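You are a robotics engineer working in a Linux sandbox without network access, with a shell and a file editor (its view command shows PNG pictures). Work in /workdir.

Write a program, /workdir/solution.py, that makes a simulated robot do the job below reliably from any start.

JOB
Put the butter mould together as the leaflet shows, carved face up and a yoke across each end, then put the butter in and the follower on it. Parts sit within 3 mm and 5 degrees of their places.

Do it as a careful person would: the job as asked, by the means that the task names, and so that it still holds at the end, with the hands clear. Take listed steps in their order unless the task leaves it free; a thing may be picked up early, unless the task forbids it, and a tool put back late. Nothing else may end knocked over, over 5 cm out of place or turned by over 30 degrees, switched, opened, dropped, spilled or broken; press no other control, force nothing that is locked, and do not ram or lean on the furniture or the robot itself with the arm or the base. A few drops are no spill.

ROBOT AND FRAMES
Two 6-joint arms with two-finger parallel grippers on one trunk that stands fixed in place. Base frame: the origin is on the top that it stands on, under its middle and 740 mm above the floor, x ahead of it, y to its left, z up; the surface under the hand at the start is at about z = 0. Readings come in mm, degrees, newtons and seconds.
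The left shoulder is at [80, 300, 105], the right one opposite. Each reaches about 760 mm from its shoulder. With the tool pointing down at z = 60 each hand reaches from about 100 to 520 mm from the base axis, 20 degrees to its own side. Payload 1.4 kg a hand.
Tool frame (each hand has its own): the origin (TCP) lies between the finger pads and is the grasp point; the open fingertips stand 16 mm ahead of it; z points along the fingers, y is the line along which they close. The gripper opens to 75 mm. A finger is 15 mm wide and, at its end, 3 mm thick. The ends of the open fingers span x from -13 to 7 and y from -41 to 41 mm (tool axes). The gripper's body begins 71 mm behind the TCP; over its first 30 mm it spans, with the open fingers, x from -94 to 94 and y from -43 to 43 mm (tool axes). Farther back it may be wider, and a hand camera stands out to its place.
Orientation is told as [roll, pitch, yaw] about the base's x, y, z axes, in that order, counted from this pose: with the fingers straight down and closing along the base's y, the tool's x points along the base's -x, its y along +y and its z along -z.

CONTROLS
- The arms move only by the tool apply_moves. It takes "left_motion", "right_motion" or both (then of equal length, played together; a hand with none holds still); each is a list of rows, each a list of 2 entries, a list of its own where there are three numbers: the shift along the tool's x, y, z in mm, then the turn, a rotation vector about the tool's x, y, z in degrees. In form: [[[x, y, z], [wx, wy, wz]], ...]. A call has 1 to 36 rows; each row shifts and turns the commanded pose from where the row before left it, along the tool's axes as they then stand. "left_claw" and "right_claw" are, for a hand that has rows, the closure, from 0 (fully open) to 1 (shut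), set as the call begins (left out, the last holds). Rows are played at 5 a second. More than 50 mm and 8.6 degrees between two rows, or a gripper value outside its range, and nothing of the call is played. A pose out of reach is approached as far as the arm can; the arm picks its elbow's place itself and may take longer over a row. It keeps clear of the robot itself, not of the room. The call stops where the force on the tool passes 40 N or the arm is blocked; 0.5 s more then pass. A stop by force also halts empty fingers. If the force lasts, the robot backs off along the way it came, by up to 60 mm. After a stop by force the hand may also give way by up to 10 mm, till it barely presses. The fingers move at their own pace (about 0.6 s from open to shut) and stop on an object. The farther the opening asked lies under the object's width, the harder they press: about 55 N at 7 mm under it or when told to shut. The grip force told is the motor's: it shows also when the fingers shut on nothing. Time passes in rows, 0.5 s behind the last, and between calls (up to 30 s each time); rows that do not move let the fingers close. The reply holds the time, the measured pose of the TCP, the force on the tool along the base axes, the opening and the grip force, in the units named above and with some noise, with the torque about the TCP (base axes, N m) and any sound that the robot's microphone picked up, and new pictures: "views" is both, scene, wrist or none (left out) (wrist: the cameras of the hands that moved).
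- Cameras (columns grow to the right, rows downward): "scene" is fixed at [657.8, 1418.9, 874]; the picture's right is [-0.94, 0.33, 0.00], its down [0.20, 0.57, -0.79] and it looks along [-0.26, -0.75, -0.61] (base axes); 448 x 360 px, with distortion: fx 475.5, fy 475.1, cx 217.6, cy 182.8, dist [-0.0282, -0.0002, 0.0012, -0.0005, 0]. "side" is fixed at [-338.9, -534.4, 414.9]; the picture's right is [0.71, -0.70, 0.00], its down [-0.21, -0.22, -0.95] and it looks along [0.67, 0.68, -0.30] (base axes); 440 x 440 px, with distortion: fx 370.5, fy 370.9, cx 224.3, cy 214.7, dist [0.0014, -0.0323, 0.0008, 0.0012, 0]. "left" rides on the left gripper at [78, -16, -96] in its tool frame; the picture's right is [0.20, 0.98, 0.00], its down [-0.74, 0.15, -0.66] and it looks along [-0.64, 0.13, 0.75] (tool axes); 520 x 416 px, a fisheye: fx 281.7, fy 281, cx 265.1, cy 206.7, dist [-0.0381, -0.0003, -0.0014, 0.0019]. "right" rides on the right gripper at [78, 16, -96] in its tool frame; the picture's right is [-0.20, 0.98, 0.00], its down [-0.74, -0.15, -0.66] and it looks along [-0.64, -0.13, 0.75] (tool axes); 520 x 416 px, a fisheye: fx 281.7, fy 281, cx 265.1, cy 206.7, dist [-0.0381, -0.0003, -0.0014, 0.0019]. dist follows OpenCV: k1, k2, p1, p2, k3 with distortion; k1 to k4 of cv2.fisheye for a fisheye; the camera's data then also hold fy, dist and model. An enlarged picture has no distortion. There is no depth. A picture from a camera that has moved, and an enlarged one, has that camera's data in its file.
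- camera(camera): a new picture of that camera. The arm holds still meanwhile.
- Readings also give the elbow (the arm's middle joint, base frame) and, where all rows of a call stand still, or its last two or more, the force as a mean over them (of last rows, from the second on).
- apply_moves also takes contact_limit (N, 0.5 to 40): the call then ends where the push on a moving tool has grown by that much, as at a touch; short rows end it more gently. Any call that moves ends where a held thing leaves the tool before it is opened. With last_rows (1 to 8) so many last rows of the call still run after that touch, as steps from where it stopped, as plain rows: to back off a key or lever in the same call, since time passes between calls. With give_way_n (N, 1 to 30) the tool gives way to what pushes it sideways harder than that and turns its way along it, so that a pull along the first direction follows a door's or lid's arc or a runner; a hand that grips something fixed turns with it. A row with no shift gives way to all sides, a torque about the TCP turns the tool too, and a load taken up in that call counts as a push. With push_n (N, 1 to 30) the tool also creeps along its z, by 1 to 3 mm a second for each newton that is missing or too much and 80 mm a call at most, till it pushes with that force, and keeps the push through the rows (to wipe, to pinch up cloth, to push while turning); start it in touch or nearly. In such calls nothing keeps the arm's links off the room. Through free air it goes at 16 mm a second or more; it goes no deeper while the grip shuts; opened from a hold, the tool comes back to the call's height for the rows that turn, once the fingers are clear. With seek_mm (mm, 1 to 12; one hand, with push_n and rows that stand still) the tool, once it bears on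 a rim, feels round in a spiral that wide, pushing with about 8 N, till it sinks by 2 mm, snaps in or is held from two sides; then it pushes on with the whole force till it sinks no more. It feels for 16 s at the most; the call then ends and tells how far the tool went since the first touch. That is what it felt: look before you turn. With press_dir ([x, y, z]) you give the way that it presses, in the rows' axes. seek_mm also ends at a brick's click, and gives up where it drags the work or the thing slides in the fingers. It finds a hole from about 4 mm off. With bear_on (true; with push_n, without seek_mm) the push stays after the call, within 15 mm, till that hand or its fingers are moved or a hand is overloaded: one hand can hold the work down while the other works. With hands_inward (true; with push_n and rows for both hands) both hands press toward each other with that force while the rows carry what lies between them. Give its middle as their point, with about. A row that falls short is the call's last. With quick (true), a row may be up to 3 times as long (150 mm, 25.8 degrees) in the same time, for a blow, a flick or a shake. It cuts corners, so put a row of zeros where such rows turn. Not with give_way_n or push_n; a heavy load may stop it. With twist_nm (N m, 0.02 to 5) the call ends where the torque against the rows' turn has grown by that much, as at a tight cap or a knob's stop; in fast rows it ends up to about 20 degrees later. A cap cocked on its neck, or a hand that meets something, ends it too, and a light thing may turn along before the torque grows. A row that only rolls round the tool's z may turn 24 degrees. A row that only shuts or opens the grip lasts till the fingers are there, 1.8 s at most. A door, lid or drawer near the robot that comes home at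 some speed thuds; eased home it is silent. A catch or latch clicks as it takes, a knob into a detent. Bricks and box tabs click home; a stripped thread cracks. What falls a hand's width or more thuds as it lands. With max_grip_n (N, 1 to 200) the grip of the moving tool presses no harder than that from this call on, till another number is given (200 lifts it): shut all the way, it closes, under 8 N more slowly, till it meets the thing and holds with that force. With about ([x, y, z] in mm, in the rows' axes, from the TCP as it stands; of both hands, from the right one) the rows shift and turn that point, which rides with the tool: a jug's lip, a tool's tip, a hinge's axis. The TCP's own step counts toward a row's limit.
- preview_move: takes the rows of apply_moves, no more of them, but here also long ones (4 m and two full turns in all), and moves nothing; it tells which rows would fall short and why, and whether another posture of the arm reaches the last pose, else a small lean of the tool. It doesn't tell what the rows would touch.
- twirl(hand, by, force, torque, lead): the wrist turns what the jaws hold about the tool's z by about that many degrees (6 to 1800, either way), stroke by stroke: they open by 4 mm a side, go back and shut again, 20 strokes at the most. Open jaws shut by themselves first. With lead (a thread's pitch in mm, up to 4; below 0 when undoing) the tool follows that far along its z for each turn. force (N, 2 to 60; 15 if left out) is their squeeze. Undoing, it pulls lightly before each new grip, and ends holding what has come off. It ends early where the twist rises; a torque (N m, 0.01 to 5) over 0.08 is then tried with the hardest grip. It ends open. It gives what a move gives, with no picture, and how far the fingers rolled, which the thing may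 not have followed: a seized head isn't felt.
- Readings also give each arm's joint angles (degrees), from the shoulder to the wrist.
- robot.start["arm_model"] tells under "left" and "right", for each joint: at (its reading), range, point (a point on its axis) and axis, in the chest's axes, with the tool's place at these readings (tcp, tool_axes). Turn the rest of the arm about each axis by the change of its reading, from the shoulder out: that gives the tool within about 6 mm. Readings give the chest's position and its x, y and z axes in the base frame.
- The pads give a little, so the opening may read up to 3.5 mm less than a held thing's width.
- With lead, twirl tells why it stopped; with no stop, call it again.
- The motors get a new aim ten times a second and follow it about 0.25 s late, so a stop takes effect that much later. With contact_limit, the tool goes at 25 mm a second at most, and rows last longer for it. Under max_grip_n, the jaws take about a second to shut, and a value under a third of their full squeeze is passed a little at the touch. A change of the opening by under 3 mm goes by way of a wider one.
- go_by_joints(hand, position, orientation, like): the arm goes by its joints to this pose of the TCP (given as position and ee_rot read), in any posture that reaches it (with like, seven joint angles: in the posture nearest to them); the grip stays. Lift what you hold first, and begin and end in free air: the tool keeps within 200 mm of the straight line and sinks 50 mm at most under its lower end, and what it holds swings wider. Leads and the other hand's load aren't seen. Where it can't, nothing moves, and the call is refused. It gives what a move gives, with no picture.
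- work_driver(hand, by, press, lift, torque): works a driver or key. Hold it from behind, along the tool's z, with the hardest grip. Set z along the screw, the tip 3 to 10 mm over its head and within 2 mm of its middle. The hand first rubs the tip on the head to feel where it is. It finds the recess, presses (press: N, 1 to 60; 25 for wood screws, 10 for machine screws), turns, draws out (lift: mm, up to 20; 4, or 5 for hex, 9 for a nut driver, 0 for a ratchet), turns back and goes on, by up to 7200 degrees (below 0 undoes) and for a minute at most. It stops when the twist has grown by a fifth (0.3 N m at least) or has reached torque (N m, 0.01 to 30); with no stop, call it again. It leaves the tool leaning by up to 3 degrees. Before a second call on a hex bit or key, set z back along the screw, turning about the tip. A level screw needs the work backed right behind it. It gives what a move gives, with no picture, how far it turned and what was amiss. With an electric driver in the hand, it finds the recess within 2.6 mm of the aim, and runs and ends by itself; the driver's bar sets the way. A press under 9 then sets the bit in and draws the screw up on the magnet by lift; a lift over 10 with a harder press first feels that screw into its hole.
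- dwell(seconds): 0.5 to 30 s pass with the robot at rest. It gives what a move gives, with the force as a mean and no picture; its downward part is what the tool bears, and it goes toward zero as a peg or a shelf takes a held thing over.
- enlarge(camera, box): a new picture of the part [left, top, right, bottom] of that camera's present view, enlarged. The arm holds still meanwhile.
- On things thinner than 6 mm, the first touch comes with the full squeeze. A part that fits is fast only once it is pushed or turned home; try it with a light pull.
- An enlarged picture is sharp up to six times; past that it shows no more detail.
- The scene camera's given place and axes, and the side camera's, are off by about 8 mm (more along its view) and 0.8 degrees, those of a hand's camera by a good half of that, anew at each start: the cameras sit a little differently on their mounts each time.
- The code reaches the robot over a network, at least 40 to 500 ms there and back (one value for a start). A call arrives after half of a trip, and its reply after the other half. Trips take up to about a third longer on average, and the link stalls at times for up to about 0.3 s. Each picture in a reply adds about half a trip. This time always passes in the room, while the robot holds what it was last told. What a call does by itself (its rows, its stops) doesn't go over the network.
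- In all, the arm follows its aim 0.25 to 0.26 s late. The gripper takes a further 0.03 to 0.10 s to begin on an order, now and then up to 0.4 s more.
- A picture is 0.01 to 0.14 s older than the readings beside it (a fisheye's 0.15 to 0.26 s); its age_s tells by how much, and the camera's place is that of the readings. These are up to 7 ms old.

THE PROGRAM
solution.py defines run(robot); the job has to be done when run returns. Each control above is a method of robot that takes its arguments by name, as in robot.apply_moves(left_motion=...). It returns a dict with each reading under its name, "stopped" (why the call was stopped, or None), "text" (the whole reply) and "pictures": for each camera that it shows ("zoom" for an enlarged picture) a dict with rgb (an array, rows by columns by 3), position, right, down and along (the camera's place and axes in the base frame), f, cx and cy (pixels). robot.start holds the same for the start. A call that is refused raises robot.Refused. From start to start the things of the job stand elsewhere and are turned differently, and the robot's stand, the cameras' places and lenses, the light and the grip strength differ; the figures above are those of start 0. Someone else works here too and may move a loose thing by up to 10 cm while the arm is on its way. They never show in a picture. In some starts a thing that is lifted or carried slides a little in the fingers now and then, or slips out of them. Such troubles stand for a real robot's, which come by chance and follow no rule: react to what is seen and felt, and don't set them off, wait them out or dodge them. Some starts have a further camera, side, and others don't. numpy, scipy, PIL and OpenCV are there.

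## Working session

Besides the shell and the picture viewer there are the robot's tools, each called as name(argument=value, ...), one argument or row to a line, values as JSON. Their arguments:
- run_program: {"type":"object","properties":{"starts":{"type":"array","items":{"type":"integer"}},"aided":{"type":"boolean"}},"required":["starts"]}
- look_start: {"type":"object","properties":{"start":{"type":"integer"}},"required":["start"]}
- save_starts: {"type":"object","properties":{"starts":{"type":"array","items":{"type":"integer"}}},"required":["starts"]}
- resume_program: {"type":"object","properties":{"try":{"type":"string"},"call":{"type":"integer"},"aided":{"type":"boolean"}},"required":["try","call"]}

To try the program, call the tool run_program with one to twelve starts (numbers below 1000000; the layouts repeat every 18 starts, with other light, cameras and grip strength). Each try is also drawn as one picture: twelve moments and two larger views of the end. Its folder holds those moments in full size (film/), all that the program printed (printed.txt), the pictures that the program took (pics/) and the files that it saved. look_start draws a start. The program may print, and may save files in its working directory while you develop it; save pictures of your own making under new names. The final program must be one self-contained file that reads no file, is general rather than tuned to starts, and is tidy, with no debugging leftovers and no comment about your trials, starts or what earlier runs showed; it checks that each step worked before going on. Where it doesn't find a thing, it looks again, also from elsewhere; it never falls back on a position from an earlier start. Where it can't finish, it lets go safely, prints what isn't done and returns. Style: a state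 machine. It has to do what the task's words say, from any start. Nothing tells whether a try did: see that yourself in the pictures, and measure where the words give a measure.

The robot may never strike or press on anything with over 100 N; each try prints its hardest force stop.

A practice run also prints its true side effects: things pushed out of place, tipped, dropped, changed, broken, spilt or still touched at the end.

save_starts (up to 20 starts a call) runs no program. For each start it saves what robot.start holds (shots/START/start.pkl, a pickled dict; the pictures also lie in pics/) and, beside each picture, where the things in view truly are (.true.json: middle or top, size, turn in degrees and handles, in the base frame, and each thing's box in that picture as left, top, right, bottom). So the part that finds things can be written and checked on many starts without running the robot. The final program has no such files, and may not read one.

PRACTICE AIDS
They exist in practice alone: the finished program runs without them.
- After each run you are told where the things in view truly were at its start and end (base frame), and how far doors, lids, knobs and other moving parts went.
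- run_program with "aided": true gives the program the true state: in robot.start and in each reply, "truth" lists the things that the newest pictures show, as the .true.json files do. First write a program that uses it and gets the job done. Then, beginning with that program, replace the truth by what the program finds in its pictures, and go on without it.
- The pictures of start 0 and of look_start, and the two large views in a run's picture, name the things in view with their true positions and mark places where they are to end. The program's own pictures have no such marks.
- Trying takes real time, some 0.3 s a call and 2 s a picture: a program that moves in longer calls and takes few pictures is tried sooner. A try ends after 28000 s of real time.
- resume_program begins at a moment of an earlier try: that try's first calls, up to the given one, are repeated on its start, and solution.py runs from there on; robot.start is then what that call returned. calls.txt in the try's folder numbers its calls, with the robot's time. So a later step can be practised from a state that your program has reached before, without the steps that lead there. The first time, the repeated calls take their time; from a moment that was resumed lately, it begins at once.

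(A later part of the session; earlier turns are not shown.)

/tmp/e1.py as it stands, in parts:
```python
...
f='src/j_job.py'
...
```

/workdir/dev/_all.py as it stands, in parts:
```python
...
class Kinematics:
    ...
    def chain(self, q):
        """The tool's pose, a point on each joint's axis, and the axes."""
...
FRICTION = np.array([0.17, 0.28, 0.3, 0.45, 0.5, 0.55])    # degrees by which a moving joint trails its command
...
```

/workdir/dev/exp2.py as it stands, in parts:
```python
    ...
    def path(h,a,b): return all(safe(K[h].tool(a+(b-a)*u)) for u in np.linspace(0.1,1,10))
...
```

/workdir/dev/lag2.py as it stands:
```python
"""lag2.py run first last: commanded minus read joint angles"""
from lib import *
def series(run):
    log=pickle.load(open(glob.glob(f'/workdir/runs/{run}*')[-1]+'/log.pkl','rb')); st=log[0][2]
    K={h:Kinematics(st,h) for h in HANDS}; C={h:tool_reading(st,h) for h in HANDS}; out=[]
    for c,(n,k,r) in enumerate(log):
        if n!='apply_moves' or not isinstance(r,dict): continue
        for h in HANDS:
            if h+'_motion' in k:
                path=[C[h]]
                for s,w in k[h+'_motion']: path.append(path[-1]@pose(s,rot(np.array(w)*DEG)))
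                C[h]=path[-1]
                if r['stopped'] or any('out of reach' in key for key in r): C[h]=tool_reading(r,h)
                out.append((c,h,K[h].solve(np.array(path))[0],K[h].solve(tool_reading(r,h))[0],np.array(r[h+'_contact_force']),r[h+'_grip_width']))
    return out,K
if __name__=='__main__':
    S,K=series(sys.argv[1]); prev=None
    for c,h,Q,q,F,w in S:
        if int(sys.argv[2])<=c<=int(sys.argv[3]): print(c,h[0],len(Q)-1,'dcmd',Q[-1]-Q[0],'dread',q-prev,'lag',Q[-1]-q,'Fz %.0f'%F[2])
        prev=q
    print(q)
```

```bash
cd /workdir; sed -n '/^\[42[0-9] .*CHOOSE/,$p' runs/021_start315/trace.txt | head -5; awk '/plan follower/{p=1} p' runs/021_start315/trace.txt | cut -c1-150 | head -90
```

```text
[426 715s] plan follower left x 0 lean 21 seat 0 cost 1.7 [ 49.5 119.9   0.2]
[426 715s] == CALIBRATE follower
[426 715s] == APPROACH follower
[434 730s] == GRIP follower
[436 734s]    glide err [-2.  -0.6 -0. ] [ 0.3 -0.1 -0.6] w 54.4
[437 736s]    grip (0, 200) w 28.3 N 53.7
[438 737s]    glide err [-0.3 -5.2  1.5] [-1.  -0.1 -0.1] w 28.3
[438 737s] == CARRY follower
[439 742s]   track base True s1.5 q0.85 [-1.2 -1.4 -0.6 -0.4 -0.1 -0.2]
[439 742s]   track follower True s1.8 q0.90 [ 1.3 -1.4  0.9 -0.5  0.   0.2]
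[439 742s]   MISS [0. 0. 0. 0. 0. 0.]
[439 742s] == INSERT follower
[440 743s]   track base True s2.6 q0.83 [-0.5  1.  -1.5 -0.3  0.   0. ]
[440 743s]   track follower True s0.9 q0.90 [ 0.6 -0.5  0.7 -0.5 -0.2 -0.1]
[441 747s]    settle want [-2.5 -2.5 32. ] got [ 0.2 -9.3 32.7] [ 4.4  2.6 -0.8] F [-0.3 -0.3  0. ]
[442 749s]    glide want [-2.5 -2.5 19.5] got [-2.  -3.2 19.1] [ 4.2  2.8 -0.1] F [-3.  -0.7 -0.6]
[443 750s]    glide want [ 0.8 -1.9 19.5] got [ 0.9 -3.2 19.3] [ 4.1  3.  -0.3] F [-1.8 -0.9 -0.5]
[444 752s]    glide want [ 0.8 -1.9 19.5] got [-5.  -3.8 23. ] [4.3 1.2 0. ] F [3.6 0.7 1.4]
[445 753s]    glide want [ 4.5 -0.9  4.5] got [-1.1 -1.8 12.8] [ 4.5  1.8 -0.4] F [ 2.1 -0.2 10.5]
[446 754s]    glide want [5.2 2.9 4.5] got [-1.7 -1.3 12.4] [ 5.   2.  -0.5] F [ 1.3 -0.2 10.7]
[447 755s]    glide want [6.  4.9 4.5] got [-1.8 -0.6 11.8] [ 5.3  2.2 -0.8] F [ 0.8  0.1 10.6]
[448 756s]    glide want [5.9 4.9 4.5] got [-1.8 -0.6 11.7] [ 5.3  2.2 -0.8] F [ 1.5 -1.3  9.6]
[449 757s]    glide want [5.7 5.  4.5] got [-1.9 -0.5 11.7] [ 5.2  2.1 -0.8] F [ 2.8 -1.   6.9]
[450 758s]    glide want [5.6 5.1 4.5] got [-1.4 -1.7 11.8] [ 1.4  2.  -0.7] F [3.  0.5 9.6]
[451 759s]    glide want [4.9 5.5 4.5] got [-1.7 -0.2 11.8] [ 1.2  1.7 -0.3] F [ 3.8  0.9 10.4]
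[452 760s]    glide want [5.1 5.4 4.5] got [-1.8 -0.  11.7] [ 1.2  1.8 -0.3] F [ 3.  -0.1 10.4]
[453 761s]    glide want [5.3 4.5 2.5] got [-0.8 -1.9 11.2] [ 1.2  1.9 -0.5] F [ 1.2  1.8 16.2]
[454 762s]    glide want [2.3 2.1 5.4] got [-1.1 -2.  12.1] [ 0.9  1.5 -0.3] F [ 3.5  1.  10.2]
[455 767s]    glide want [ 0.7 -0.3 11.3] got [-1.8 -0.6 14.6] [-0.1  0.8 -0.2] F [-1.1 -0.2  7.3]
[456 768s]    glide want [ 0.  -0.   5.4] got [-1.6 -0.6 13.1] [0.4 0.9 0.1] F [ 0.3  0.7 13.6]
[457 774s]    glide want [ 1.1 -0.7 11.5] got [-2.2 -0.2 14.8] [-0.7  0.9 -0.4] F [-0.9 -0.1  5.8]
[458 775s]    glide want [ 0.  -0.   5.4] got [-2.8  0.4 12.2] [-0.2  1.3  0.3] F [ 1.8 -0.9 10.8]
[458 775s] !! Setback the follower did not go in
[458 775s] == RECOVER follower
[459 776s]    glide want [-2.8  0.4 32.3] got [-5.9 -2.5 31.4] [0.2 1.9 0.2] F [ 2.3  0.6 -2.8]
[459 776s] == CARRY follower
[460 778s]   track base True s1.1 q0.87 [ 1.3  0.8  0.8 -0.  -0.2  0. ]
[460 778s]   track follower True s9.9 q0.85 [-5.4  1.6  2.5  2.7 11.2 -0.4]
[460 778s] == INSERT follower
[461 780s]   track base True s0.9 q0.81 [-0.5 -0.5 -0.3 -0.2 -0.1  0.1]
[461 780s]   track follower True s1.8 q0.86 [-0.7  1.1 -1.2  2.2  1.6  0.5]
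[462 784s]    settle err [ 15.9 -22.1   6.1] [-5.1 -5.9 -0.1] w 28.0
[463 787s]    glide want [-2.5 -2.5 19.5] got [-3.4 -1.5 20.1] [ 3.8  3.6 -0.4] F [ 3.9  0.6 -2.5]
[464 788s]    glide want [ 1.8 -3.1 19.5] got [-1.4 -3.8 19.5] [ 3.9  4.  -0.7] F [-1.9 -0.   3.7]
[465 789s]    glide want [ 3.6 -1.7 19.5] got [-1.9 -2.1 18.8] [ 4.   4.4 -0.5] F [-4.6 -1.   3.6]
[466 790s]    glide want [ 5.9 -1.7 19.5] got [ 2.2 -2.6 17.4] [ 3.8  4.  -0.7] F [-3.6 -0.6  0.4]
[466 790s] !! Setback the left arm cannot reach that far
[466 790s] == RECOVER follower
[467 791s]    glide want [ 2.2 -2.6 32. ] got [-4.7 -4.8 30.6] [ 4.3  5.5 -0.6] F [ 4.   0.2 -1.7]
[467 791s] == CARRY follower
[467 791s] == SET_DOWN follower
[468 794s]   track base True s0.8 q0.86 [-0.8 -1.5  0.4 -0.1  0.  -0.2]
[468 794s]   track follower True s1.5 q0.93 [-0.5  0.6 -0.5  2.   1.2  0.3]
[469 797s]   STOPPED stopped in row 5 (left hand): the force on the tool changed by as much as was asked; the commanded pose now lies on the row's lin
[470 797s]    glide err [ 0.3 -0.1  0. ] [-0.1 -0.1  0.1] w 28.0
[470 797s] == RELEASE follower
[471 799s]    grip (42,) w 42.0 N 0.0
[472 800s]    glide err [ 1.5 -1.8 -0.1] [-0.1 -0.5  0.1] w 42.0
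[472 800s] == CHOOSE 
[472 800s] plan follower left x 0 lean 21 seat 0 cost 0.9 [390.8  79.6   2.3]
[472 800s] == CALIBRATE follower
[472 800s] == APPROACH follower
[473 803s] == GRIP follower
[475 808s]    glide err [-2.1  0.8 -1.1] [0.2 0.5 0. ] w 54.0
[476 809s]    grip (0, 200) w 28.3 N 54.0
[477 811s]    glide err [ 1.3 -1.1 -0.5] [-0.1 -0.2 -0. ] w 28.3
[477 811s] == CARRY follower
[478 813s]   track base True s0.7 q0.90 [ 0.9  0.6 -0.2  0.  -0.   0.1]
[478 813s]   track follower True s0.7 q0.91 [ 0.6 -0.3  0.1 -0.2 -0.5  0.4]
[478 813s] == INSERT follower
[479 815s]   track base True s0.9 q0.93 [ 0.4  0.6 -0.3  0.  -0.1  0. ]
[479 815s]   track follower True s0.4 q0.88 [ 0.4  0.1  0.2  0.2 -0.3 -0.1]
[480 819s]    settle want [-2.5 -2.5 32. ] got [-3.3 -2.9 30. ] [3.6 2.8 0.4] F [-0.6 -0.8 -0.4]
[481 820s]    glide want [-2.5 -2.5 19.5] got [-1.  -1.4 18.3] [ 3.9  2.5 -0.1] F [-3.4 -2.3  0.9]
[482 821s]    glide want [ 0.  -3.3 19.5] got [ 1.4 -4.8 18.4] [ 3.9  2.7 -0.6] F [-2.2  0.1  0.6]
[483 822s]    glide want [-0.3 -1.2 19.5] got [ 0.3 -1.  18.3] [ 3.9  2.7 -0.1] F [-1.3 -1.  -0.8]
[484 823s]    glide want [ 0.4 -2.4 19.5] got [ 1.7 -2.7 18.6] [ 3.9  2.7 -0.3] F [-2.9 -1.6  0.1]
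[485 824s]    glide want [ 0.4 -2.4 19.5] got [-4.3 -2.7 22.2] [4.2 1.2 0.1] F [2.9 0.8 1.6]
[486 826s]    glide want [ 3.6 -2.3  4.5] got [ 0.8 -4.3 11.8] [ 4.6  1.3 -0.3] F [ 0.1  1.6 11.6]
[487 827s]    glide want [2.8 3.3 4.5] got [-0.4 -1.6 11.4] [ 5.5  1.3 -0.1] F [ 4.8 -0.8  8.4]
[488 828s]    glide want [3.1 5.7 4.5] got [-0.4 -1.3 11.3] [ 5.9  1.3 -0.1] F [ 1.8 -1.2 12.4]
[489 829s]    glide want [2.7 6.9 4.5] got [-0.6 -0.8 11.1] [ 6.2  1.3 -0.1] F [ 2.  -1.   8.5]
[490 830s]    glide want [2.2 7.2 4.5] got [-0.8 -0.6 11.1] [ 6.2  1.3 -0.1] F [ 4.9 -0.6  6.3]
[491 831s]    glide want [1.9 7.4 4.5] got [-1.4 -2.  12.3] [ 2.1  1.3 -0.1] F [ 2.9  1.1 13.2]
[492 832s]    glide want [1.4 7.7 4.5] got [-1.9 -0.4 12.4] [1.8 1.4 0.2] F [ 2.6  0.5 14.5]
[493 833s]    glide want [1.9 7.4 4.5] got [-1.8 -0.9 12.2] [1.8 1.7 0.1] F [ 0.9 -0.2 15.6]
[494 834s]    glide want [2.1 6.5 2.5] got [-2.1 -1.  11.8] [1.6 1.7 0.2] F [ 2.7  0.7 18.2]
[495 834s]    glide want [1.4 2.7 5.7] got [-2.5 -1.6 12.7] [0.8 1.5 0.3] F [ 4.7 -0.2 10.9]
[496 840s]    glide want [ 0.7 -0.3 11.8] got [-3.1 -0.1 13.2] [ 0.   0.8 -0.2] F [-2.8 -1.   2.8]
[497 841s]    glide want [-0.  -0.   5.7] got [-3.4  1.1 10.4] [0. 1. 0.] F [ 0.4  0.  11.2]
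```

```bash
cd /workdir/dev; cat > lag4.py <<'E'
from lag2 import *
A=[]
for d in sorted(glob.glob('/workdir/runs/021*')+glob.glob('/workdir/runs/016*')):
    S,K=series(os.path.basename(d)); per=[[] for _ in range(6)]
    for c,h,Q,q,F,w in S:
        if len(Q)>12 or len(Q)<3 or abs(F[2])>3.5 or w>60: continue
        T,P,ax=K[h].chain(q); com=P[5]+0.45*(T[:3,3]-P[5])
        for j in range(6):
            d1=np.diff(Q[:,j]); 
            if abs(d1.sum())>3*FRICTION[j] and d1[-1]*d1.sum()>0 and abs(d1[-1])<2.5:
                g=[np.cross(p-P[j],-Z)@ax[j]/100 for p in (com,P[3],P[2])]
                per[j].append([np.sign(d1[-1]),*g,Q[-1,j]-q[j]])
    out=[]
    for j,p in enumerate(per):
        p=np.array(p); X_=p[:,:2] if j not in(1,2) else p[:,:3]; b=np.linalg.lstsq(X_,p[:,-1],rcond=None)[0]; out.append((b[0],np.std(p[:,-1]-X_@b),len(p)))
    A.append([o[0] for o in out]); print(d[-3:],' '.join('%5.2f±%.2f(%3d)'%o for o in out))
print(np.mean(A,0),np.std(A,0))
E
timeout 550 python3 lag4.py
```

```text
300  0.09±0.17( 40)  0.27±0.33( 68)  0.29±0.51( 98)  0.70±0.65( 86)  0.87±0.36( 24)  0.65±0.27( 13)
301  0.11±0.22( 42)  0.19±0.28( 48)  0.22±0.38( 85)  0.63±0.41( 71)  0.75±0.25( 17)  0.54±0.32( 19)
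302  0.12±0.10( 35)  0.28±0.28( 53)  0.22±0.36( 76)  0.66±0.31( 63)  0.78±0.19( 16)  0.51±0.12( 15)
303  0.10±0.11( 32)  0.31±0.32( 45)  0.36±0.46( 74)  0.79±0.47( 63)  0.78±0.24( 17)  0.62±0.12( 12)
304  0.09±0.11( 26)  0.24±0.26( 44)  0.27±0.33( 72)  0.75±0.39( 61)  0.70±0.30( 17)  0.58±0.11( 14)
305  0.05±0.10( 27)  0.29±0.17( 44)  0.30±0.28( 72)  0.72±0.35( 61)  0.81±0.33( 15)  0.50±0.20( 14)
306  0.10±0.14( 12)  0.19±0.21( 20)  0.28±0.25( 28)  0.71±0.24( 21)  1.09±0.27(  6)  0.31±0.27(  4)
307  0.12±0.19( 25)  0.32±0.18( 37)  0.22±0.37( 62)  0.77±0.45( 55)  0.72±0.21(  9)  0.47±0.24(  8)
310  0.12±0.26( 28)  0.25±0.19( 32)  0.20±0.51( 61)  0.75±0.66( 55)  0.83±0.53(  8)  0.59±0.25( 13)
311  0.11±0.14( 32)  0.26±0.26( 37)  0.22±0.25( 79)  0.65±0.34( 70)  0.83±0.42( 16)  0.62±0.28( 16)
312  0.15±0.25( 46)  0.20±0.34( 69)  0.28±0.66(110)  0.74±0.35( 93)  0.77±0.71( 26)  0.56±0.34( 27)
313  0.09±0.23( 49)  0.23±0.33( 69)  0.19±0.58(119)  0.72±1.19(101)  0.75±0.23( 24)  0.66±0.24( 28)
314  0.03±0.15( 39)  0.26±0.25( 58)  0.25±0.43( 91)  0.76±0.39( 76)  0.70±0.31( 18)  0.41±0.22( 17)
315  0.08±0.17( 50)  0.23±0.61( 72)  0.06±0.71(122)  0.69±0.57(100)  0.98±0.42( 19)  0.57±0.22( 16)
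[0.1  0.25 0.24 0.72 0.81 0.54] [0.03 0.04 0.07 0.04 0.1  0.09]
```

```bash
cd /workdir; cat src/d_vision.py; sed -n 1,110p src/d_vision2.py; cat src/e_belief.py
```

```text
# ---------------------------------------------------------------- pictures

RANDOM = np.random.default_rng(0)
TABLE = np.float32([118, 141, 156])     # every picture is balanced so that the blue table has this colour


def warmth_of(colours):
    return (colours[..., 0] - colours[..., 2]) / (colours.sum(-1) + 20)


class Lens:
    """A hand's fisheye. Points are in the camera's axes: right, down, along."""

    def __init__(self, data):
        self.focal, self.centre = np.float32([data["f"], data["fy"]]), np.float32([data["cx"], data["cy"]])
        self.bend = np.float32([*data["dist"][::-1], 1])
        self.size = data["rgb"].shape[1::-1]
        colours = cv2.blur(np.float32(data["rgb"]), (7, 7)).reshape(-1, 3)
        colours = colours[colours.sum(1) > np.percentile(colours.sum(1), 45)]
        self.table = np.median(colours[warmth_of(colours) < np.percentile(warmth_of(colours), 25)], axis=0)     # the coolest thing in view

    def project(self, points):
        off_axis = np.hypot(points[..., 0], points[..., 1]) + 1e-9
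        angle = np.arctan2(off_axis, points[..., 2])
        scale = angle * np.polyval(self.bend, np.minimum(angle, 1.3) ** 2) / off_axis
        return points[..., :2] * scale[..., None] * self.focal + self.centre

    def rays(self, pixels):
        offset = (pixels - self.centre) / self.focal
        angle = bent = np.linalg.norm(offset, axis=1)
        for _ in range(4):
            angle = bent / np.polyval(self.bend, angle ** 2)
        return np.column_stack([unit(offset) * np.sin(angle)[:, None], np.cos(angle)])

    def depth(self, solids, grain):
        """For each pixel, the distance to the solids; zero beyond the picture's round rim."""
        width, height = self.size[0] // grain, self.size[1] // grain
        pixels = (np.mgrid[:width, :height].T.reshape(-1, 2) + 0.5) * grain - 0.5
        depth = np.where(np.linalg.norm(pixels - self.centre, axis=1) < 278, first_hits(solids, self.rays(pixels))[0], 0)
        return cv2.resize(depth.reshape(height, width), self.size, interpolation=cv2.INTER_NEAREST)

    def clear_view(self, solids):
        """For each pixel, how many pixels it lies from the rim of the picture and from these solids."""
        return cv2.distanceTransform(np.pad(np.uint8(self.depth(solids, 4) == np.inf), 1), cv2.DIST_L2, 3)[1:-1, 1:-1]


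def lookup(layer, pixels):
    """The layer's values at a two-dimensional array of pixels; zero outside."""
    return cv2.remap(layer, np.asarray(pixels, np.float32), None, cv2.INTER_LINEAR)


@dataclass
class Fit:
    pose: np.ndarray
    information: np.ndarray     # of a twist of that pose, from the edges alone
    pull: np.ndarray            # what the edges still ask for at that pose
    quality: float              # the share of the visible creases that the picture shows


class Picture:
    """Fits solid models to the edges in one picture of a hand's camera."""

    def __init__(self, rgb, lens, clear):
        self.lens, self.clear = lens, clear
        sharp, soft = (cv2.GaussianBlur(np.float32(rgb), (0, 0), blur) for blur in (0.7, 1.06))
        table = (warmth_of(soft * TABLE / lens.table) < -0.035) & (clear > 3)
        gain = TABLE / (np.median(soft[table], axis=0) if table.sum() > 2000 else lens.table)
        self.image, soft = gain * sharp, gain * soft
        self.slopes = [cv2.Sobel(self.image, cv2.CV_32F, *order, ksize=3, scale=1 / 8) for order in ((1, 0), (0, 1))]
        self.darkness = 0.25 * np.log(110 / (soft.mean(2) + 10))
        self.warmth, self.hue = warmth_of(soft), np.log((soft + 6) / (TABLE + 6)) @ np.float32([1, -2, 1])
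        self.pale = np.float32((np.abs(self.warmth) < 0.04) & (self.darkness < 0))

    def at(self, layer, points):
        return lookup(layer, self.lens.project(points)[None])[0] if len(points) else np.zeros(0)

    def shows(self, points):
        return self.at(self.clear, points) > 3

    def colour(self, shape, T, others):
        """Where the shape would be: the share of the picture that is warm, and its hue."""
        points = apply(T, shape.points[::3] - 4 * shape.normals[::3])
        points = points[self.shows(points)]
        points = points[first_hits([(shape, T), *others], unit(points))[1] == 0]
        return (np.mean(self.at(self.warmth, points) > 0), np.median(self.at(self.hue, points))) if len(points) > 5 else (0, 0)

    def knob(self, kind, T):
        """1 where the knob of such a thing shows, -1 where it is missing, 0 where there is none to be seen."""
        knob = apply(T, [kind.knob * Z])
        if kind.knob and self.shows(knob)[0] and first_hits([(kind.shape, T)], unit(knob))[0][0] > np.linalg.norm(knob) - 18:
            return 1 if self.at(self.hue, knob)[0] > 0.07 else -1
        return 0

    def resembles(self, kind, shape, T, others):
        warm, hue = self.colour(shape, T, others)
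        return warm > 0.8 and kind.hues[0] < hue < kind.hues[1]

    def creases_in_view(self, shape, T, others, most):
        """Pixels on visible creases, their normals, how a twist moves them, and on which side the background lies."""
        points = apply(T, shape.points)
        chosen = RANDOM.permutation(np.flatnonzero(self.shows(points)))[:2 * most]
        solids = [(shape, T), *others]
        chosen = chosen[first_hits(solids, unit(points[chosen]))[0] > np.linalg.norm(points[chosen], axis=1) - 0.6][:most]
        points = points[chosen]
        pixels = self.lens.project(points)
        along = unit(self.lens.project(points + 0.1 * shape.tangents[chosen] @ T[:3, :3].T) - pixels)
        normals = along[:, ::-1] * (-1, 1)
        shifts = np.einsum("kij,ij->ik", self.lens.project(points + 0.01 * T[:3, :3].T[:, None]) - pixels, normals) * 100
        behind, ahead = (first_hits(solids, self.lens.rays(pixels + step * normals))[1] < 0 for step in (-1.5, 1.5))
        return pixels, normals, np.hstack([shifts, np.cross(shape.points[chosen], shifts)]), 1 * behind - 1 * ahead

    def _edges_across(self, pixels, normals, outline, offsets, cue):
        """Along each normal: the edge strength, and how well an edge there would suit. The cue is high on the thing."""
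        across, along = normals[:, None], normals[:, None, ::-1] * (-1, 1)
        line = pixels[:, None] + across * offsets[:, None]
        slope = np.stack([sum(lookup(s, line + step * along) for step in (-1.5, 0, 1.5)) / 3 for s in self.slopes], -1)
        strength, aslant = (np.linalg.norm((slope * way[:, :, None]).sum(3), axis=2) for way in (across, along))
        contrast = np.maximum(strength - aslant, 0) / (lookup(self.image, line).mean(2) + 30)
        rise = (lookup(cue, line + 2.5 * across) - lookup(cue, line - 2.5 * across)) * outline[:, None]
        suits = np.where(outline[:, None], np.clip(rise / 0.12, 0, 1), 0.6 * np.clip(lookup(cue, line) / 0.05, 0, 1))
        return strength, suits * contrast ** 2 / (contrast ** 2 + 0.04 ** 2)

    def _search(self, shape, T, covariance, others, cue):
        """The best pose within the covariance, by rounds of ever narrower random draws."""
        pixels, normals, J, outline = self.creases_in_view(shape, T, others, 250)
        if len(pixels) < 20:
            return T
        reach = int(min(70, 3 * np.sqrt(((J @ covariance) * J).sum(1).max()) + 3))
        suits = self._edges_across(pixels, normals, outline, np.arange(-reach, reach + 1.0), cue)[1]
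        mean, scatter, stiffness = np.zeros(6), covariance, np.linalg.inv(covariance)
        for _ in range(9):
            blur = 0.35 * np.sqrt(((J @ scatter) * J).sum(1).mean())
            if blur < 0.15:
                break
            layer = cv2.GaussianBlur(maximum_filter1d(suits, 2 * int(blur / 2) + 1, axis=1), (0, 1), max(0.7 * blur, 0.4))
            draws = RANDOM.multivariate_normal(mean, scatter, 1200, check_valid="ignore")
            columns = np.clip(np.rint(draws @ J.T) + reach, 0, 2 * reach).astype(int)
            score = 100 * layer[np.arange(len(J)), columns].mean(1) - 0.25 * ((draws @ stiffness) * draws).sum(1)
            best = draws[np.argsort(-score)[:50]]
            mean, scatter = best.mean(0), 1.2 * np.cov(best.T) + 0.1 * scatter
        return T @ from_twist(mean)

    def fit(self, shape, expected, covariance, others=(), dark=False):
        """The pose of a wooden, yellow or dark thing near the expected one; None if too little of it is in view."""
        cue = self.darkness if dark else self.warmth
        T = self._search(shape, expected, covariance, others, cue)
        T = self._search(shape, T, covariance / 9, others, cue)
        stiffness, offsets = np.linalg.inv(covariance), np.arange(-6, 6.1, 0.5)
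        for width in (2.5, 1.5, 1.0):
            pixels, normals, J, outline = self.creases_in_view(shape, T, others, 500)
            if len(pixels) < 20:
                return None
            strength, suits = self._edges_across(pixels, normals, outline, offsets, cue)
            before, at, after = strength[:, :-2], strength[:, 1:-1], strength[:, 2:]
            peaks = ((at > before) & (at >= after)) * suits[:, 1:-1]
            places = offsets[1:-1] + 0.5 * np.clip(0.5 * (before - after) / (before - 2 * at + after - 1e-6), -0.5, 0.5)
            step, drift, rows = np.zeros(6), to_twist(inverse(expected) @ T), np.arange(len(J))
            for _ in range(5):
                weights = peaks * np.exp(-0.5 * ((places - (J @ step)[:, None]) / width) ** 2)
                best = weights.argmax(1)
                weight, found = weights[rows, best], places[rows, best]
                information, pull = (J.T * weight) @ J / 2, J.T @ (weight * found) / 2
                step = np.linalg.solve(information + stiffness, pull - stiffness @ drift)
            T = T @ from_twist(step)
        share = 2 / (2 + len(J) / 30)       # the points of one edge err together
        return Fit(T, share * information, share * (pull - information @ step), (weight > 0.2).mean())


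class Overhead:
    """A picture cast onto the table plane: 1 on warm things, 0 on the blue table, a half where it tells nothing."""

    CELL, HALF = 2, 260

    def __init__(self, picture, camera, explained):
        self.camera, self.eye = camera, camera[:3, 3]
        self.places = (np.mgrid[:2 * self.HALF, :2 * self.HALF].T - self.HALF) * self.CELL + self.eye[:2]
        pixels = picture.lens.project(apply(inverse(camera), np.pad(self.places, ((0, 0), (0, 0), (0, 1)))))
        warmth = lookup(picture.warmth, pixels)
        self.seen = lookup(picture.clear, pixels) > 2
        self.table = self.seen & (warmth < -0.045)
        top = np.zeros(self.seen.shape, np.uint8)
        blue = cv2.findNonZero(cv2.erode(self.table.astype(np.uint8), np.ones((9, 9))))
        if blue is not None:
            cv2.fillConvexPoly(top, cv2.convexHull(blue), 1)
        self.top = top > 0
        telling = self.seen & (cv2.dilate(top, np.ones((25, 25))) > 0) & (lookup(picture.lens.clear_view(explained), pixels) > 0)
        self.layer = cv2.GaussianBlur(np.where(telling, np.clip((warmth + 0.035) / 0.1, 0, 1), 0.5), (0, 0), 0.7)

    def _under(self, spots, points):
        """The layer behind each point of a thing set down at each (x, y, yaw)."""
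        x, y, yaw = spots.astype(np.float32).T[:, :, None]
        stretch = np.float32(self.eye[2] / (self.eye[2] - points[:, 2]) / self.CELL)
        u, v = np.float32(points[:, :2].T)
        column = (x - np.float32(self.eye[0]) + np.cos(yaw) * u - np.sin(yaw) * v) * stretch
        row = (y - np.float32(self.eye[1]) + np.sin(yaw) * u + np.cos(yaw) * v) * stretch
        return self.layer[tuple(np.clip(i + self.HALF + 0.5, 0, 2 * self.HALF - 1).astype(np.int32) for i in (row, column))]

    def spot(self, shape):
        """Poses, standing on the table, in which the shape's outline suits the picture; the best first."""
        creases = shape.creases[RANDOM.permutation(len(shape.creases))[:160]]
        inner, outer = (creases[:, 0] + step * creases[:, 2] for step in (-4, 5))
        near = cv2.dilate((self.layer > 0.8).astype(np.uint8), np.ones((21, 21)))[::2, ::2] > 0
        near &= self.top[::2, ::2]
        places = (self.places[::2, ::2][near] - self.eye[:2]) * (1 - shape.middle[2] / self.eye[2]) + self.eye[:2]
        spots = np.column_stack([np.repeat(places, 48, axis=0), RANDOM.uniform(0, 2 * np.pi, 48 * len(places))])
        for count, least in ((3, 0.6), (14, 0.75)):
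            spots = spots[self._under(spots, inner[:count]).mean(1) > least]
        spots = spots[RANDOM.permutation(len(spots))[:20000]]
        for jitter in (3, 1.5, 0):
            score = 1.5 * self._under(spots, inner).mean(1) - self._under(spots, outer).mean(1)
            spots = spots[np.argsort(-score)[:300]]
            spots = spots[np.sort(np.unique(np.round(spots / (12, 12, 0.3)), axis=0, return_index=True)[1])][:40]
            if jitter:
                spots = np.repeat(spots, 40, axis=0)
                spots += RANDOM.normal(0, jitter, spots.shape) * (1, 1, 1.5 / shape.radius)
        rated = []
        for x, y, yaw in spots[:25]:
            T, here = flat(x, y, 0, yaw / DEG), np.array([[x, y, yaw]])
            beside = outer[first_hits([(shape, pose(-self.eye) @ T)], unit(apply(T, outer) - self.eye))[1] < 0]
            covered, free = self._under(here, inner).mean(), 1 - self._under(here, beside).sum() / max(len(beside), 1)
            if covered > 0.8 and free > 0.68:
                rated.append((covered + free, T))
        return [T for _, T in sorted(rated, key=lambda entry: -entry[0])]


class Tabletop:
    """Where the bare table has been seen, and how near the pale leaflet stands behind the work."""

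    XS, YS, BACK = np.arange(100, 660, 10), np.arange(-800, 1000, 15), 490

    def __init__(self):
        self.cells = box(self.XS, self.YS, (0,))
        self.votes = np.full(len(self.cells), -1e-9)
        self.limit = np.full(len(self.YS), self.BACK)

    def learn(self, picture, camera, explained):
        points = apply(inverse(camera), self.cells)
        weight = picture.shows(points) * (300 / np.linalg.norm(points, axis=1)) ** 4
        warmth, hidden = picture.at(picture.warmth, points), first_hits(explained, unit(points))[1] >= 0
        self.votes += weight * (0.001 + ~hidden * ((warmth < -0.045) - picture.at(picture.pale, points)))
        blocked = (self.votes.reshape(len(self.XS), -1) < 0) & (self.XS[:, None] >= self.BACK)
        blocked = np.vstack([blocked[:-1] & blocked[1:], np.ones(len(self.YS), bool)])
        self.limit = -maximum_filter1d(5 - self.XS[blocked.argmax(0)], 5)

    def bare(self, place, radius):
        return (self.votes[np.linalg.norm(self.cells - place, axis=1) < radius] > 0.05).all()

    def gap(self, points):
        """The room in front of the leaflet, which leans back."""
        return (np.interp(points[:, 1], self.YS, self.limit) + 0.3 * points[:, 2] - points[:, 0]).min() - 8


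# ---------------------------------------------------------------- finding a part that lies anyhow

class Clues:
    """What one picture shows beyond the known solids: patches that are warm or hide their creases, and edges by direction."""

    WAYS = np.array([(np.cos(a), np.sin(a)) for a in np.arange(8) * np.pi / 8], np.float32)

    def __init__(self, picture, camera, solids):
        self.picture, self.lens, self.camera, self.view = picture, picture.lens, camera, inverse(camera)
        self.solids = [(shape, self.view @ T) for shape, T in solids]
        depth, clear = self.lens.depth(self.solids, 2), picture.clear > 2
        self.depth = np.float32(clear * cv2.dilate(np.minimum(depth, 2000), np.ones((5, 5))))
        creases = [picture.creases_in_view(*solid, self.solids, 4000) for solid in self.solids]
        self.edges, expected, missed = [], 0, 0
        for c, s in self.WAYS:
            known = np.zeros(depth.shape, np.float32)
            for pixels, normals, *_ in creases:
                known.flat[self._index(pixels[np.abs(normals @ (c, s)) > 0.85])] = 1
            across, along = (np.linalg.norm(a * picture.slopes[0] + b * picture.slopes[1], axis=2) for a, b in ((c, s), (-s, c)))
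            contrast = np.maximum(across - 1.5 * along, 0) / (picture.image.mean(2) + 30)
            edges = contrast ** 2 / (contrast ** 2 + 0.045 ** 2)
            self.edges.append(edges * (1 - 0.7 * cv2.dilate(known, np.ones((7, 7)))))
            expected, missed = expected + known, missed + known * (cv2.dilate(edges, np.ones((3, 3))) < 0.2)
        hidden = cv2.GaussianBlur(np.float32(2 * missed - 0.8 * expected), (0, 0), 4) / (cv2.GaussianBlur(expected, (0, 0), 4) + 0.04)
        warm = np.where(picture.pale, -1, np.clip(picture.warmth / 0.05 + 0.3, -1, 1)) * clear
        self.warm = np.float32(np.where(cv2.dilate(np.uint8(depth < np.inf), np.ones((7, 7))), np.minimum(warm, hidden.clip(-0.2)), warm))

    def _index(self, pixels):
        """Where the pixels lie in a flattened layer."""
        column, row = (np.clip(pixels[..., i] + 0.5, 0, self.lens.size[i] - 1).astype(np.int32) for i in (0, 1))
        return row * self.lens.size[0] + column

    def _carry(self, poses, vectors, shift=1):
        T = np.float32(self.view @ poses)
        return np.float32(vectors) @ T[:, :3, :3].transpose(0, 2, 1) + shift * T[:, None, :3, 3]

    def warm_at(self, points):
        return self.warm.ravel()[self._index(self.lens.project(apply(self.view, points)))]

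    def rate(self, poses, creases, inner, blur):
        """How well a part's creases and inner points suit the picture in each pose, allowing for so many pixels."""
        size = 2 * int(blur) + 1
        edges = np.stack([cv2.GaussianBlur(cv2.dilate(layer, np.ones((size, size))), (0, 0), 0.7 * blur) for layer in self.edges])
        points, tangents, outward = (self._carry(poses, creases[:, i], i == 0) for i in range(3))
        distance, pixels, sideways = np.linalg.norm(points, axis=2), self.lens.project(points), unit(np.cross(points, tangents))
        normals = sideways[..., :2] - points[..., :2] * (sideways[..., 2] / (distance + points[..., 2]))[..., None]
        lean, facing = np.einsum("ijk,ijk->ij", sideways, outward), np.einsum("ijk,ijk->ij", points, outward) < 0
        step, outline = normals * (np.sign(lean) * (2.5 + blur))[..., None], np.abs(lean) > 0.7
        here, beside, within = (self._index(pixels + share * step) for share in (0, 1, -0.6))
        way = np.rint(np.arctan2(normals[..., 1], normals[..., 0]) * 8 / np.pi).astype(np.int32) % 8
        warm = self.warm.ravel()
        patch = np.where(outline, 0.5 * (warm[within] - np.maximum(warm[beside], 0)), 0.15 * warm[here])
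        shown = (outline | facing) & (distance < self.depth.ravel()[here] + 3)
        area = warm[self._index(self.lens.project(self._carry(poses, inner)))].mean(1)
        return ((edges.reshape(8, -1)[way, here] - 0.3 + patch) * shown).mean(1) + 0.25 * area

    def judge(self, kind, T):
        """A close fit near the pose, the share of the creases in view, and by how much they and a knob speak for it."""
        fit = self.picture.fit(kind.shape, self.view @ T, spread(2.5, 2.5), self.solids)
        if fit is None:
            return None, 0, 0
        shown = len(self.picture.creases_in_view(kind.shape, fit.pose, self.solids, 4000)[0]) / len(kind.shape.points)
        return fit, shown, shown * (2 * fit.quality - 1) + 0.3 * self.picture.knob(kind, fit.pose)


def poses_from(rotations, pivot, shifts):
    """Poses that turn about the pivot and then shift."""
    poses = np.tile(np.eye(4), (len(rotations), 1, 1))
    poses[:, :3, :3], poses[:, :3, 3] = rotations, pivot - rotations @ pivot + shifts
    return poses


def lowest(shape, poses):
    return (poses[:, 2, :3] @ shape.corners.T + poses[:, 2, 3:]).min(1)


class Relief:
    """How high the known solids stand over the table around a place."""

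    CELL, HALF = 2, 200

    def __init__(self, solids, place):
        self.corner, eye = np.float32(place[:2] - self.CELL * self.HALF), np.append(place[:2], 20000)
        self.cells = box(*(start + self.CELL * np.arange(2 * self.HALF) for start in self.corner), (0,))
        rays = unit(self.cells - eye)
        depth = first_hits([(shape, pose(-eye) @ T) for shape, T in solids], rays)[0]
        heights = np.float32(np.maximum(eye[2] + depth * rays[:, 2], 0)).reshape(2 * self.HALF, -1)
        self.heights = cv2.erode(heights, np.ones((3, 3))).ravel()

    def gaps(self, poses, points):
        """How high each point is above what lies under it, in each pose."""
        poses = np.float32(poses)
        x, y, z = (poses[:, :3, :3] @ np.float32(points.T) + poses[:, :3, 3:]).transpose(1, 0, 2)
        row, column = (np.clip((at - start) / self.CELL + 0.5, 0, 2 * self.HALF - 1).astype(np.int32) for at, start in zip((x, y), self.corner))
        return z - self.heights[row * 2 * self.HALF + column]

    def tumble(self, shape, poses):
        """Lowers the shape from each pose and lets it tip about what it touches, its middle staying over the same spot."""
        points, half = shape.hull_points, (shape.high - shape.low) / 2
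        best, least = poses.copy(), np.full(len(poses), np.inf)
        for step in (14, 12, 10, 8, 6, 5, 4, 3, 2, 1.5, 1, 0.7, 0):
            gaps = self.gaps(poses, points)
            poses[:, 2, 3] -= gaps.min(1)
            height = poses[:, 2, :3] @ shape.middle + poses[:, 2, 3]
            best[height < least], least = poses[height < least], np.minimum(least, height)
            lever = np.cross(points[gaps.argmin(1)] - shape.middle, poses[:, 2, :3])
            spin = lever / (half @ half - half ** 2)
            spin *= step / (np.sqrt((spin * lever).sum(1, keepdims=True)) + 0.1)


# ---------------------------------------------------------------- what is believed

class Frame:
    """A pose within a parent frame, or within the base frame. Its error is a twist in the parent's axes."""

    parent = local = span = None

    def lineage(self):
        return (self.parent.lineage() if self.parent else []) + [self]

    def pose(self):
        return self.parent.pose() @ self.local if self.parent else self.local

    def basis(self):
        """What its error does to it, as a twist in its own axes."""
        return adjoint(inverse(self.local))

    def nudge(self, error):
        self.local = self.local @ from_twist(self.basis() @ error)


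class Linkage(Frame):
    """The tool as the joints carry it. Its error is how far each joint stands from its reading."""

    def __init__(self, kinematics):
        self.kinematics, self.readings, self.offsets = kinematics, np.zeros(6), np.zeros(6)

    def basis(self):
        return self.kinematics.jacobian(self.readings + self.offsets)

    def nudge(self, error):
        self.offsets = self.offsets + error
        self.local = self.kinematics.tool(self.readings + self.offsets)


class Belief:
    """An iterated Kalman filter over a tree of frames: it calibrates the arms while it locates the things."""

    def __init__(self):
        self.frames, self.covariance = [], np.zeros((0, 0))
        self.ground = Frame()
        self.place(self.ground, None, np.eye(4), np.zeros((6, 6)))

    def place(self, frame, parent, local, covariance):
        """Sets a frame anew and forgets what was known of it."""
        if frame.span is None:
            frame.span = slice(len(self.covariance), len(self.covariance) + 6)
            self.frames.append(frame)
            self.covariance = np.pad(self.covariance, (0, 6))
        frame.parent, frame.local = parent, local
        self.loosen(frame, covariance, keep=0)

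    def loosen(self, frame, covariance, keep=1):
        """Adds doubt, given in the frame's own axes or, for a linkage, by its joints."""
        carry = np.eye(6) if isinstance(frame, Linkage) else adjoint(frame.local)
        self.covariance[frame.span] *= keep
        self.covariance[:, frame.span] *= keep
        self.covariance[frame.span, frame.span] += carry @ covariance @ carry.T

    def _relation(self, frame, viewer):
        J = np.zeros((6, len(self.covariance)))
        for sign, end in ((1, frame), (-1, viewer)):
            for link in end.lineage():
                J[:, link.span] += sign * adjoint(link.pose()) @ link.basis()
        return inverse(viewer.pose()) @ frame.pose(), adjoint(inverse(frame.pose())) @ J

    def expect(self, frame, viewer):
        """The frame's pose in the viewer's axes, and its covariance."""
        T, J = self._relation(frame, viewer)
        return T, J @ self.covariance @ J.T

    def surprise(self, frame, viewer, fit, noise):
        """By how many deviations the fit lies off what was expected."""
        T, covariance = self.expect(frame, viewer)
        error = to_twist(inverse(fit.pose) @ T)
        return np.sqrt(error @ np.linalg.solve(np.eye(6) + fit.information @ (covariance + noise), fit.information @ error))

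    def fuse(self, frame, viewer, fit, noise):
        damping = np.linalg.inv(np.eye(6) + fit.information @ noise)
        information, pull = damping @ fit.information, damping @ fit.pull
        total = np.zeros(len(self.covariance))
        for _ in range(3):
            T, J = self._relation(frame, viewer)
            shared = self.covariance @ J.T
            gain = shared @ np.linalg.inv(np.eye(6) + information @ J @ shared)
            step = gain @ (pull - information @ (to_twist(inverse(fit.pose) @ T) - J @ total)) - total
            for each in self.frames:
                each.nudge(step[each.span])
            total += step
        self.covariance -= gain @ information @ shared.T
        self.covariance = (self.covariance + self.covariance.T) / 2
```

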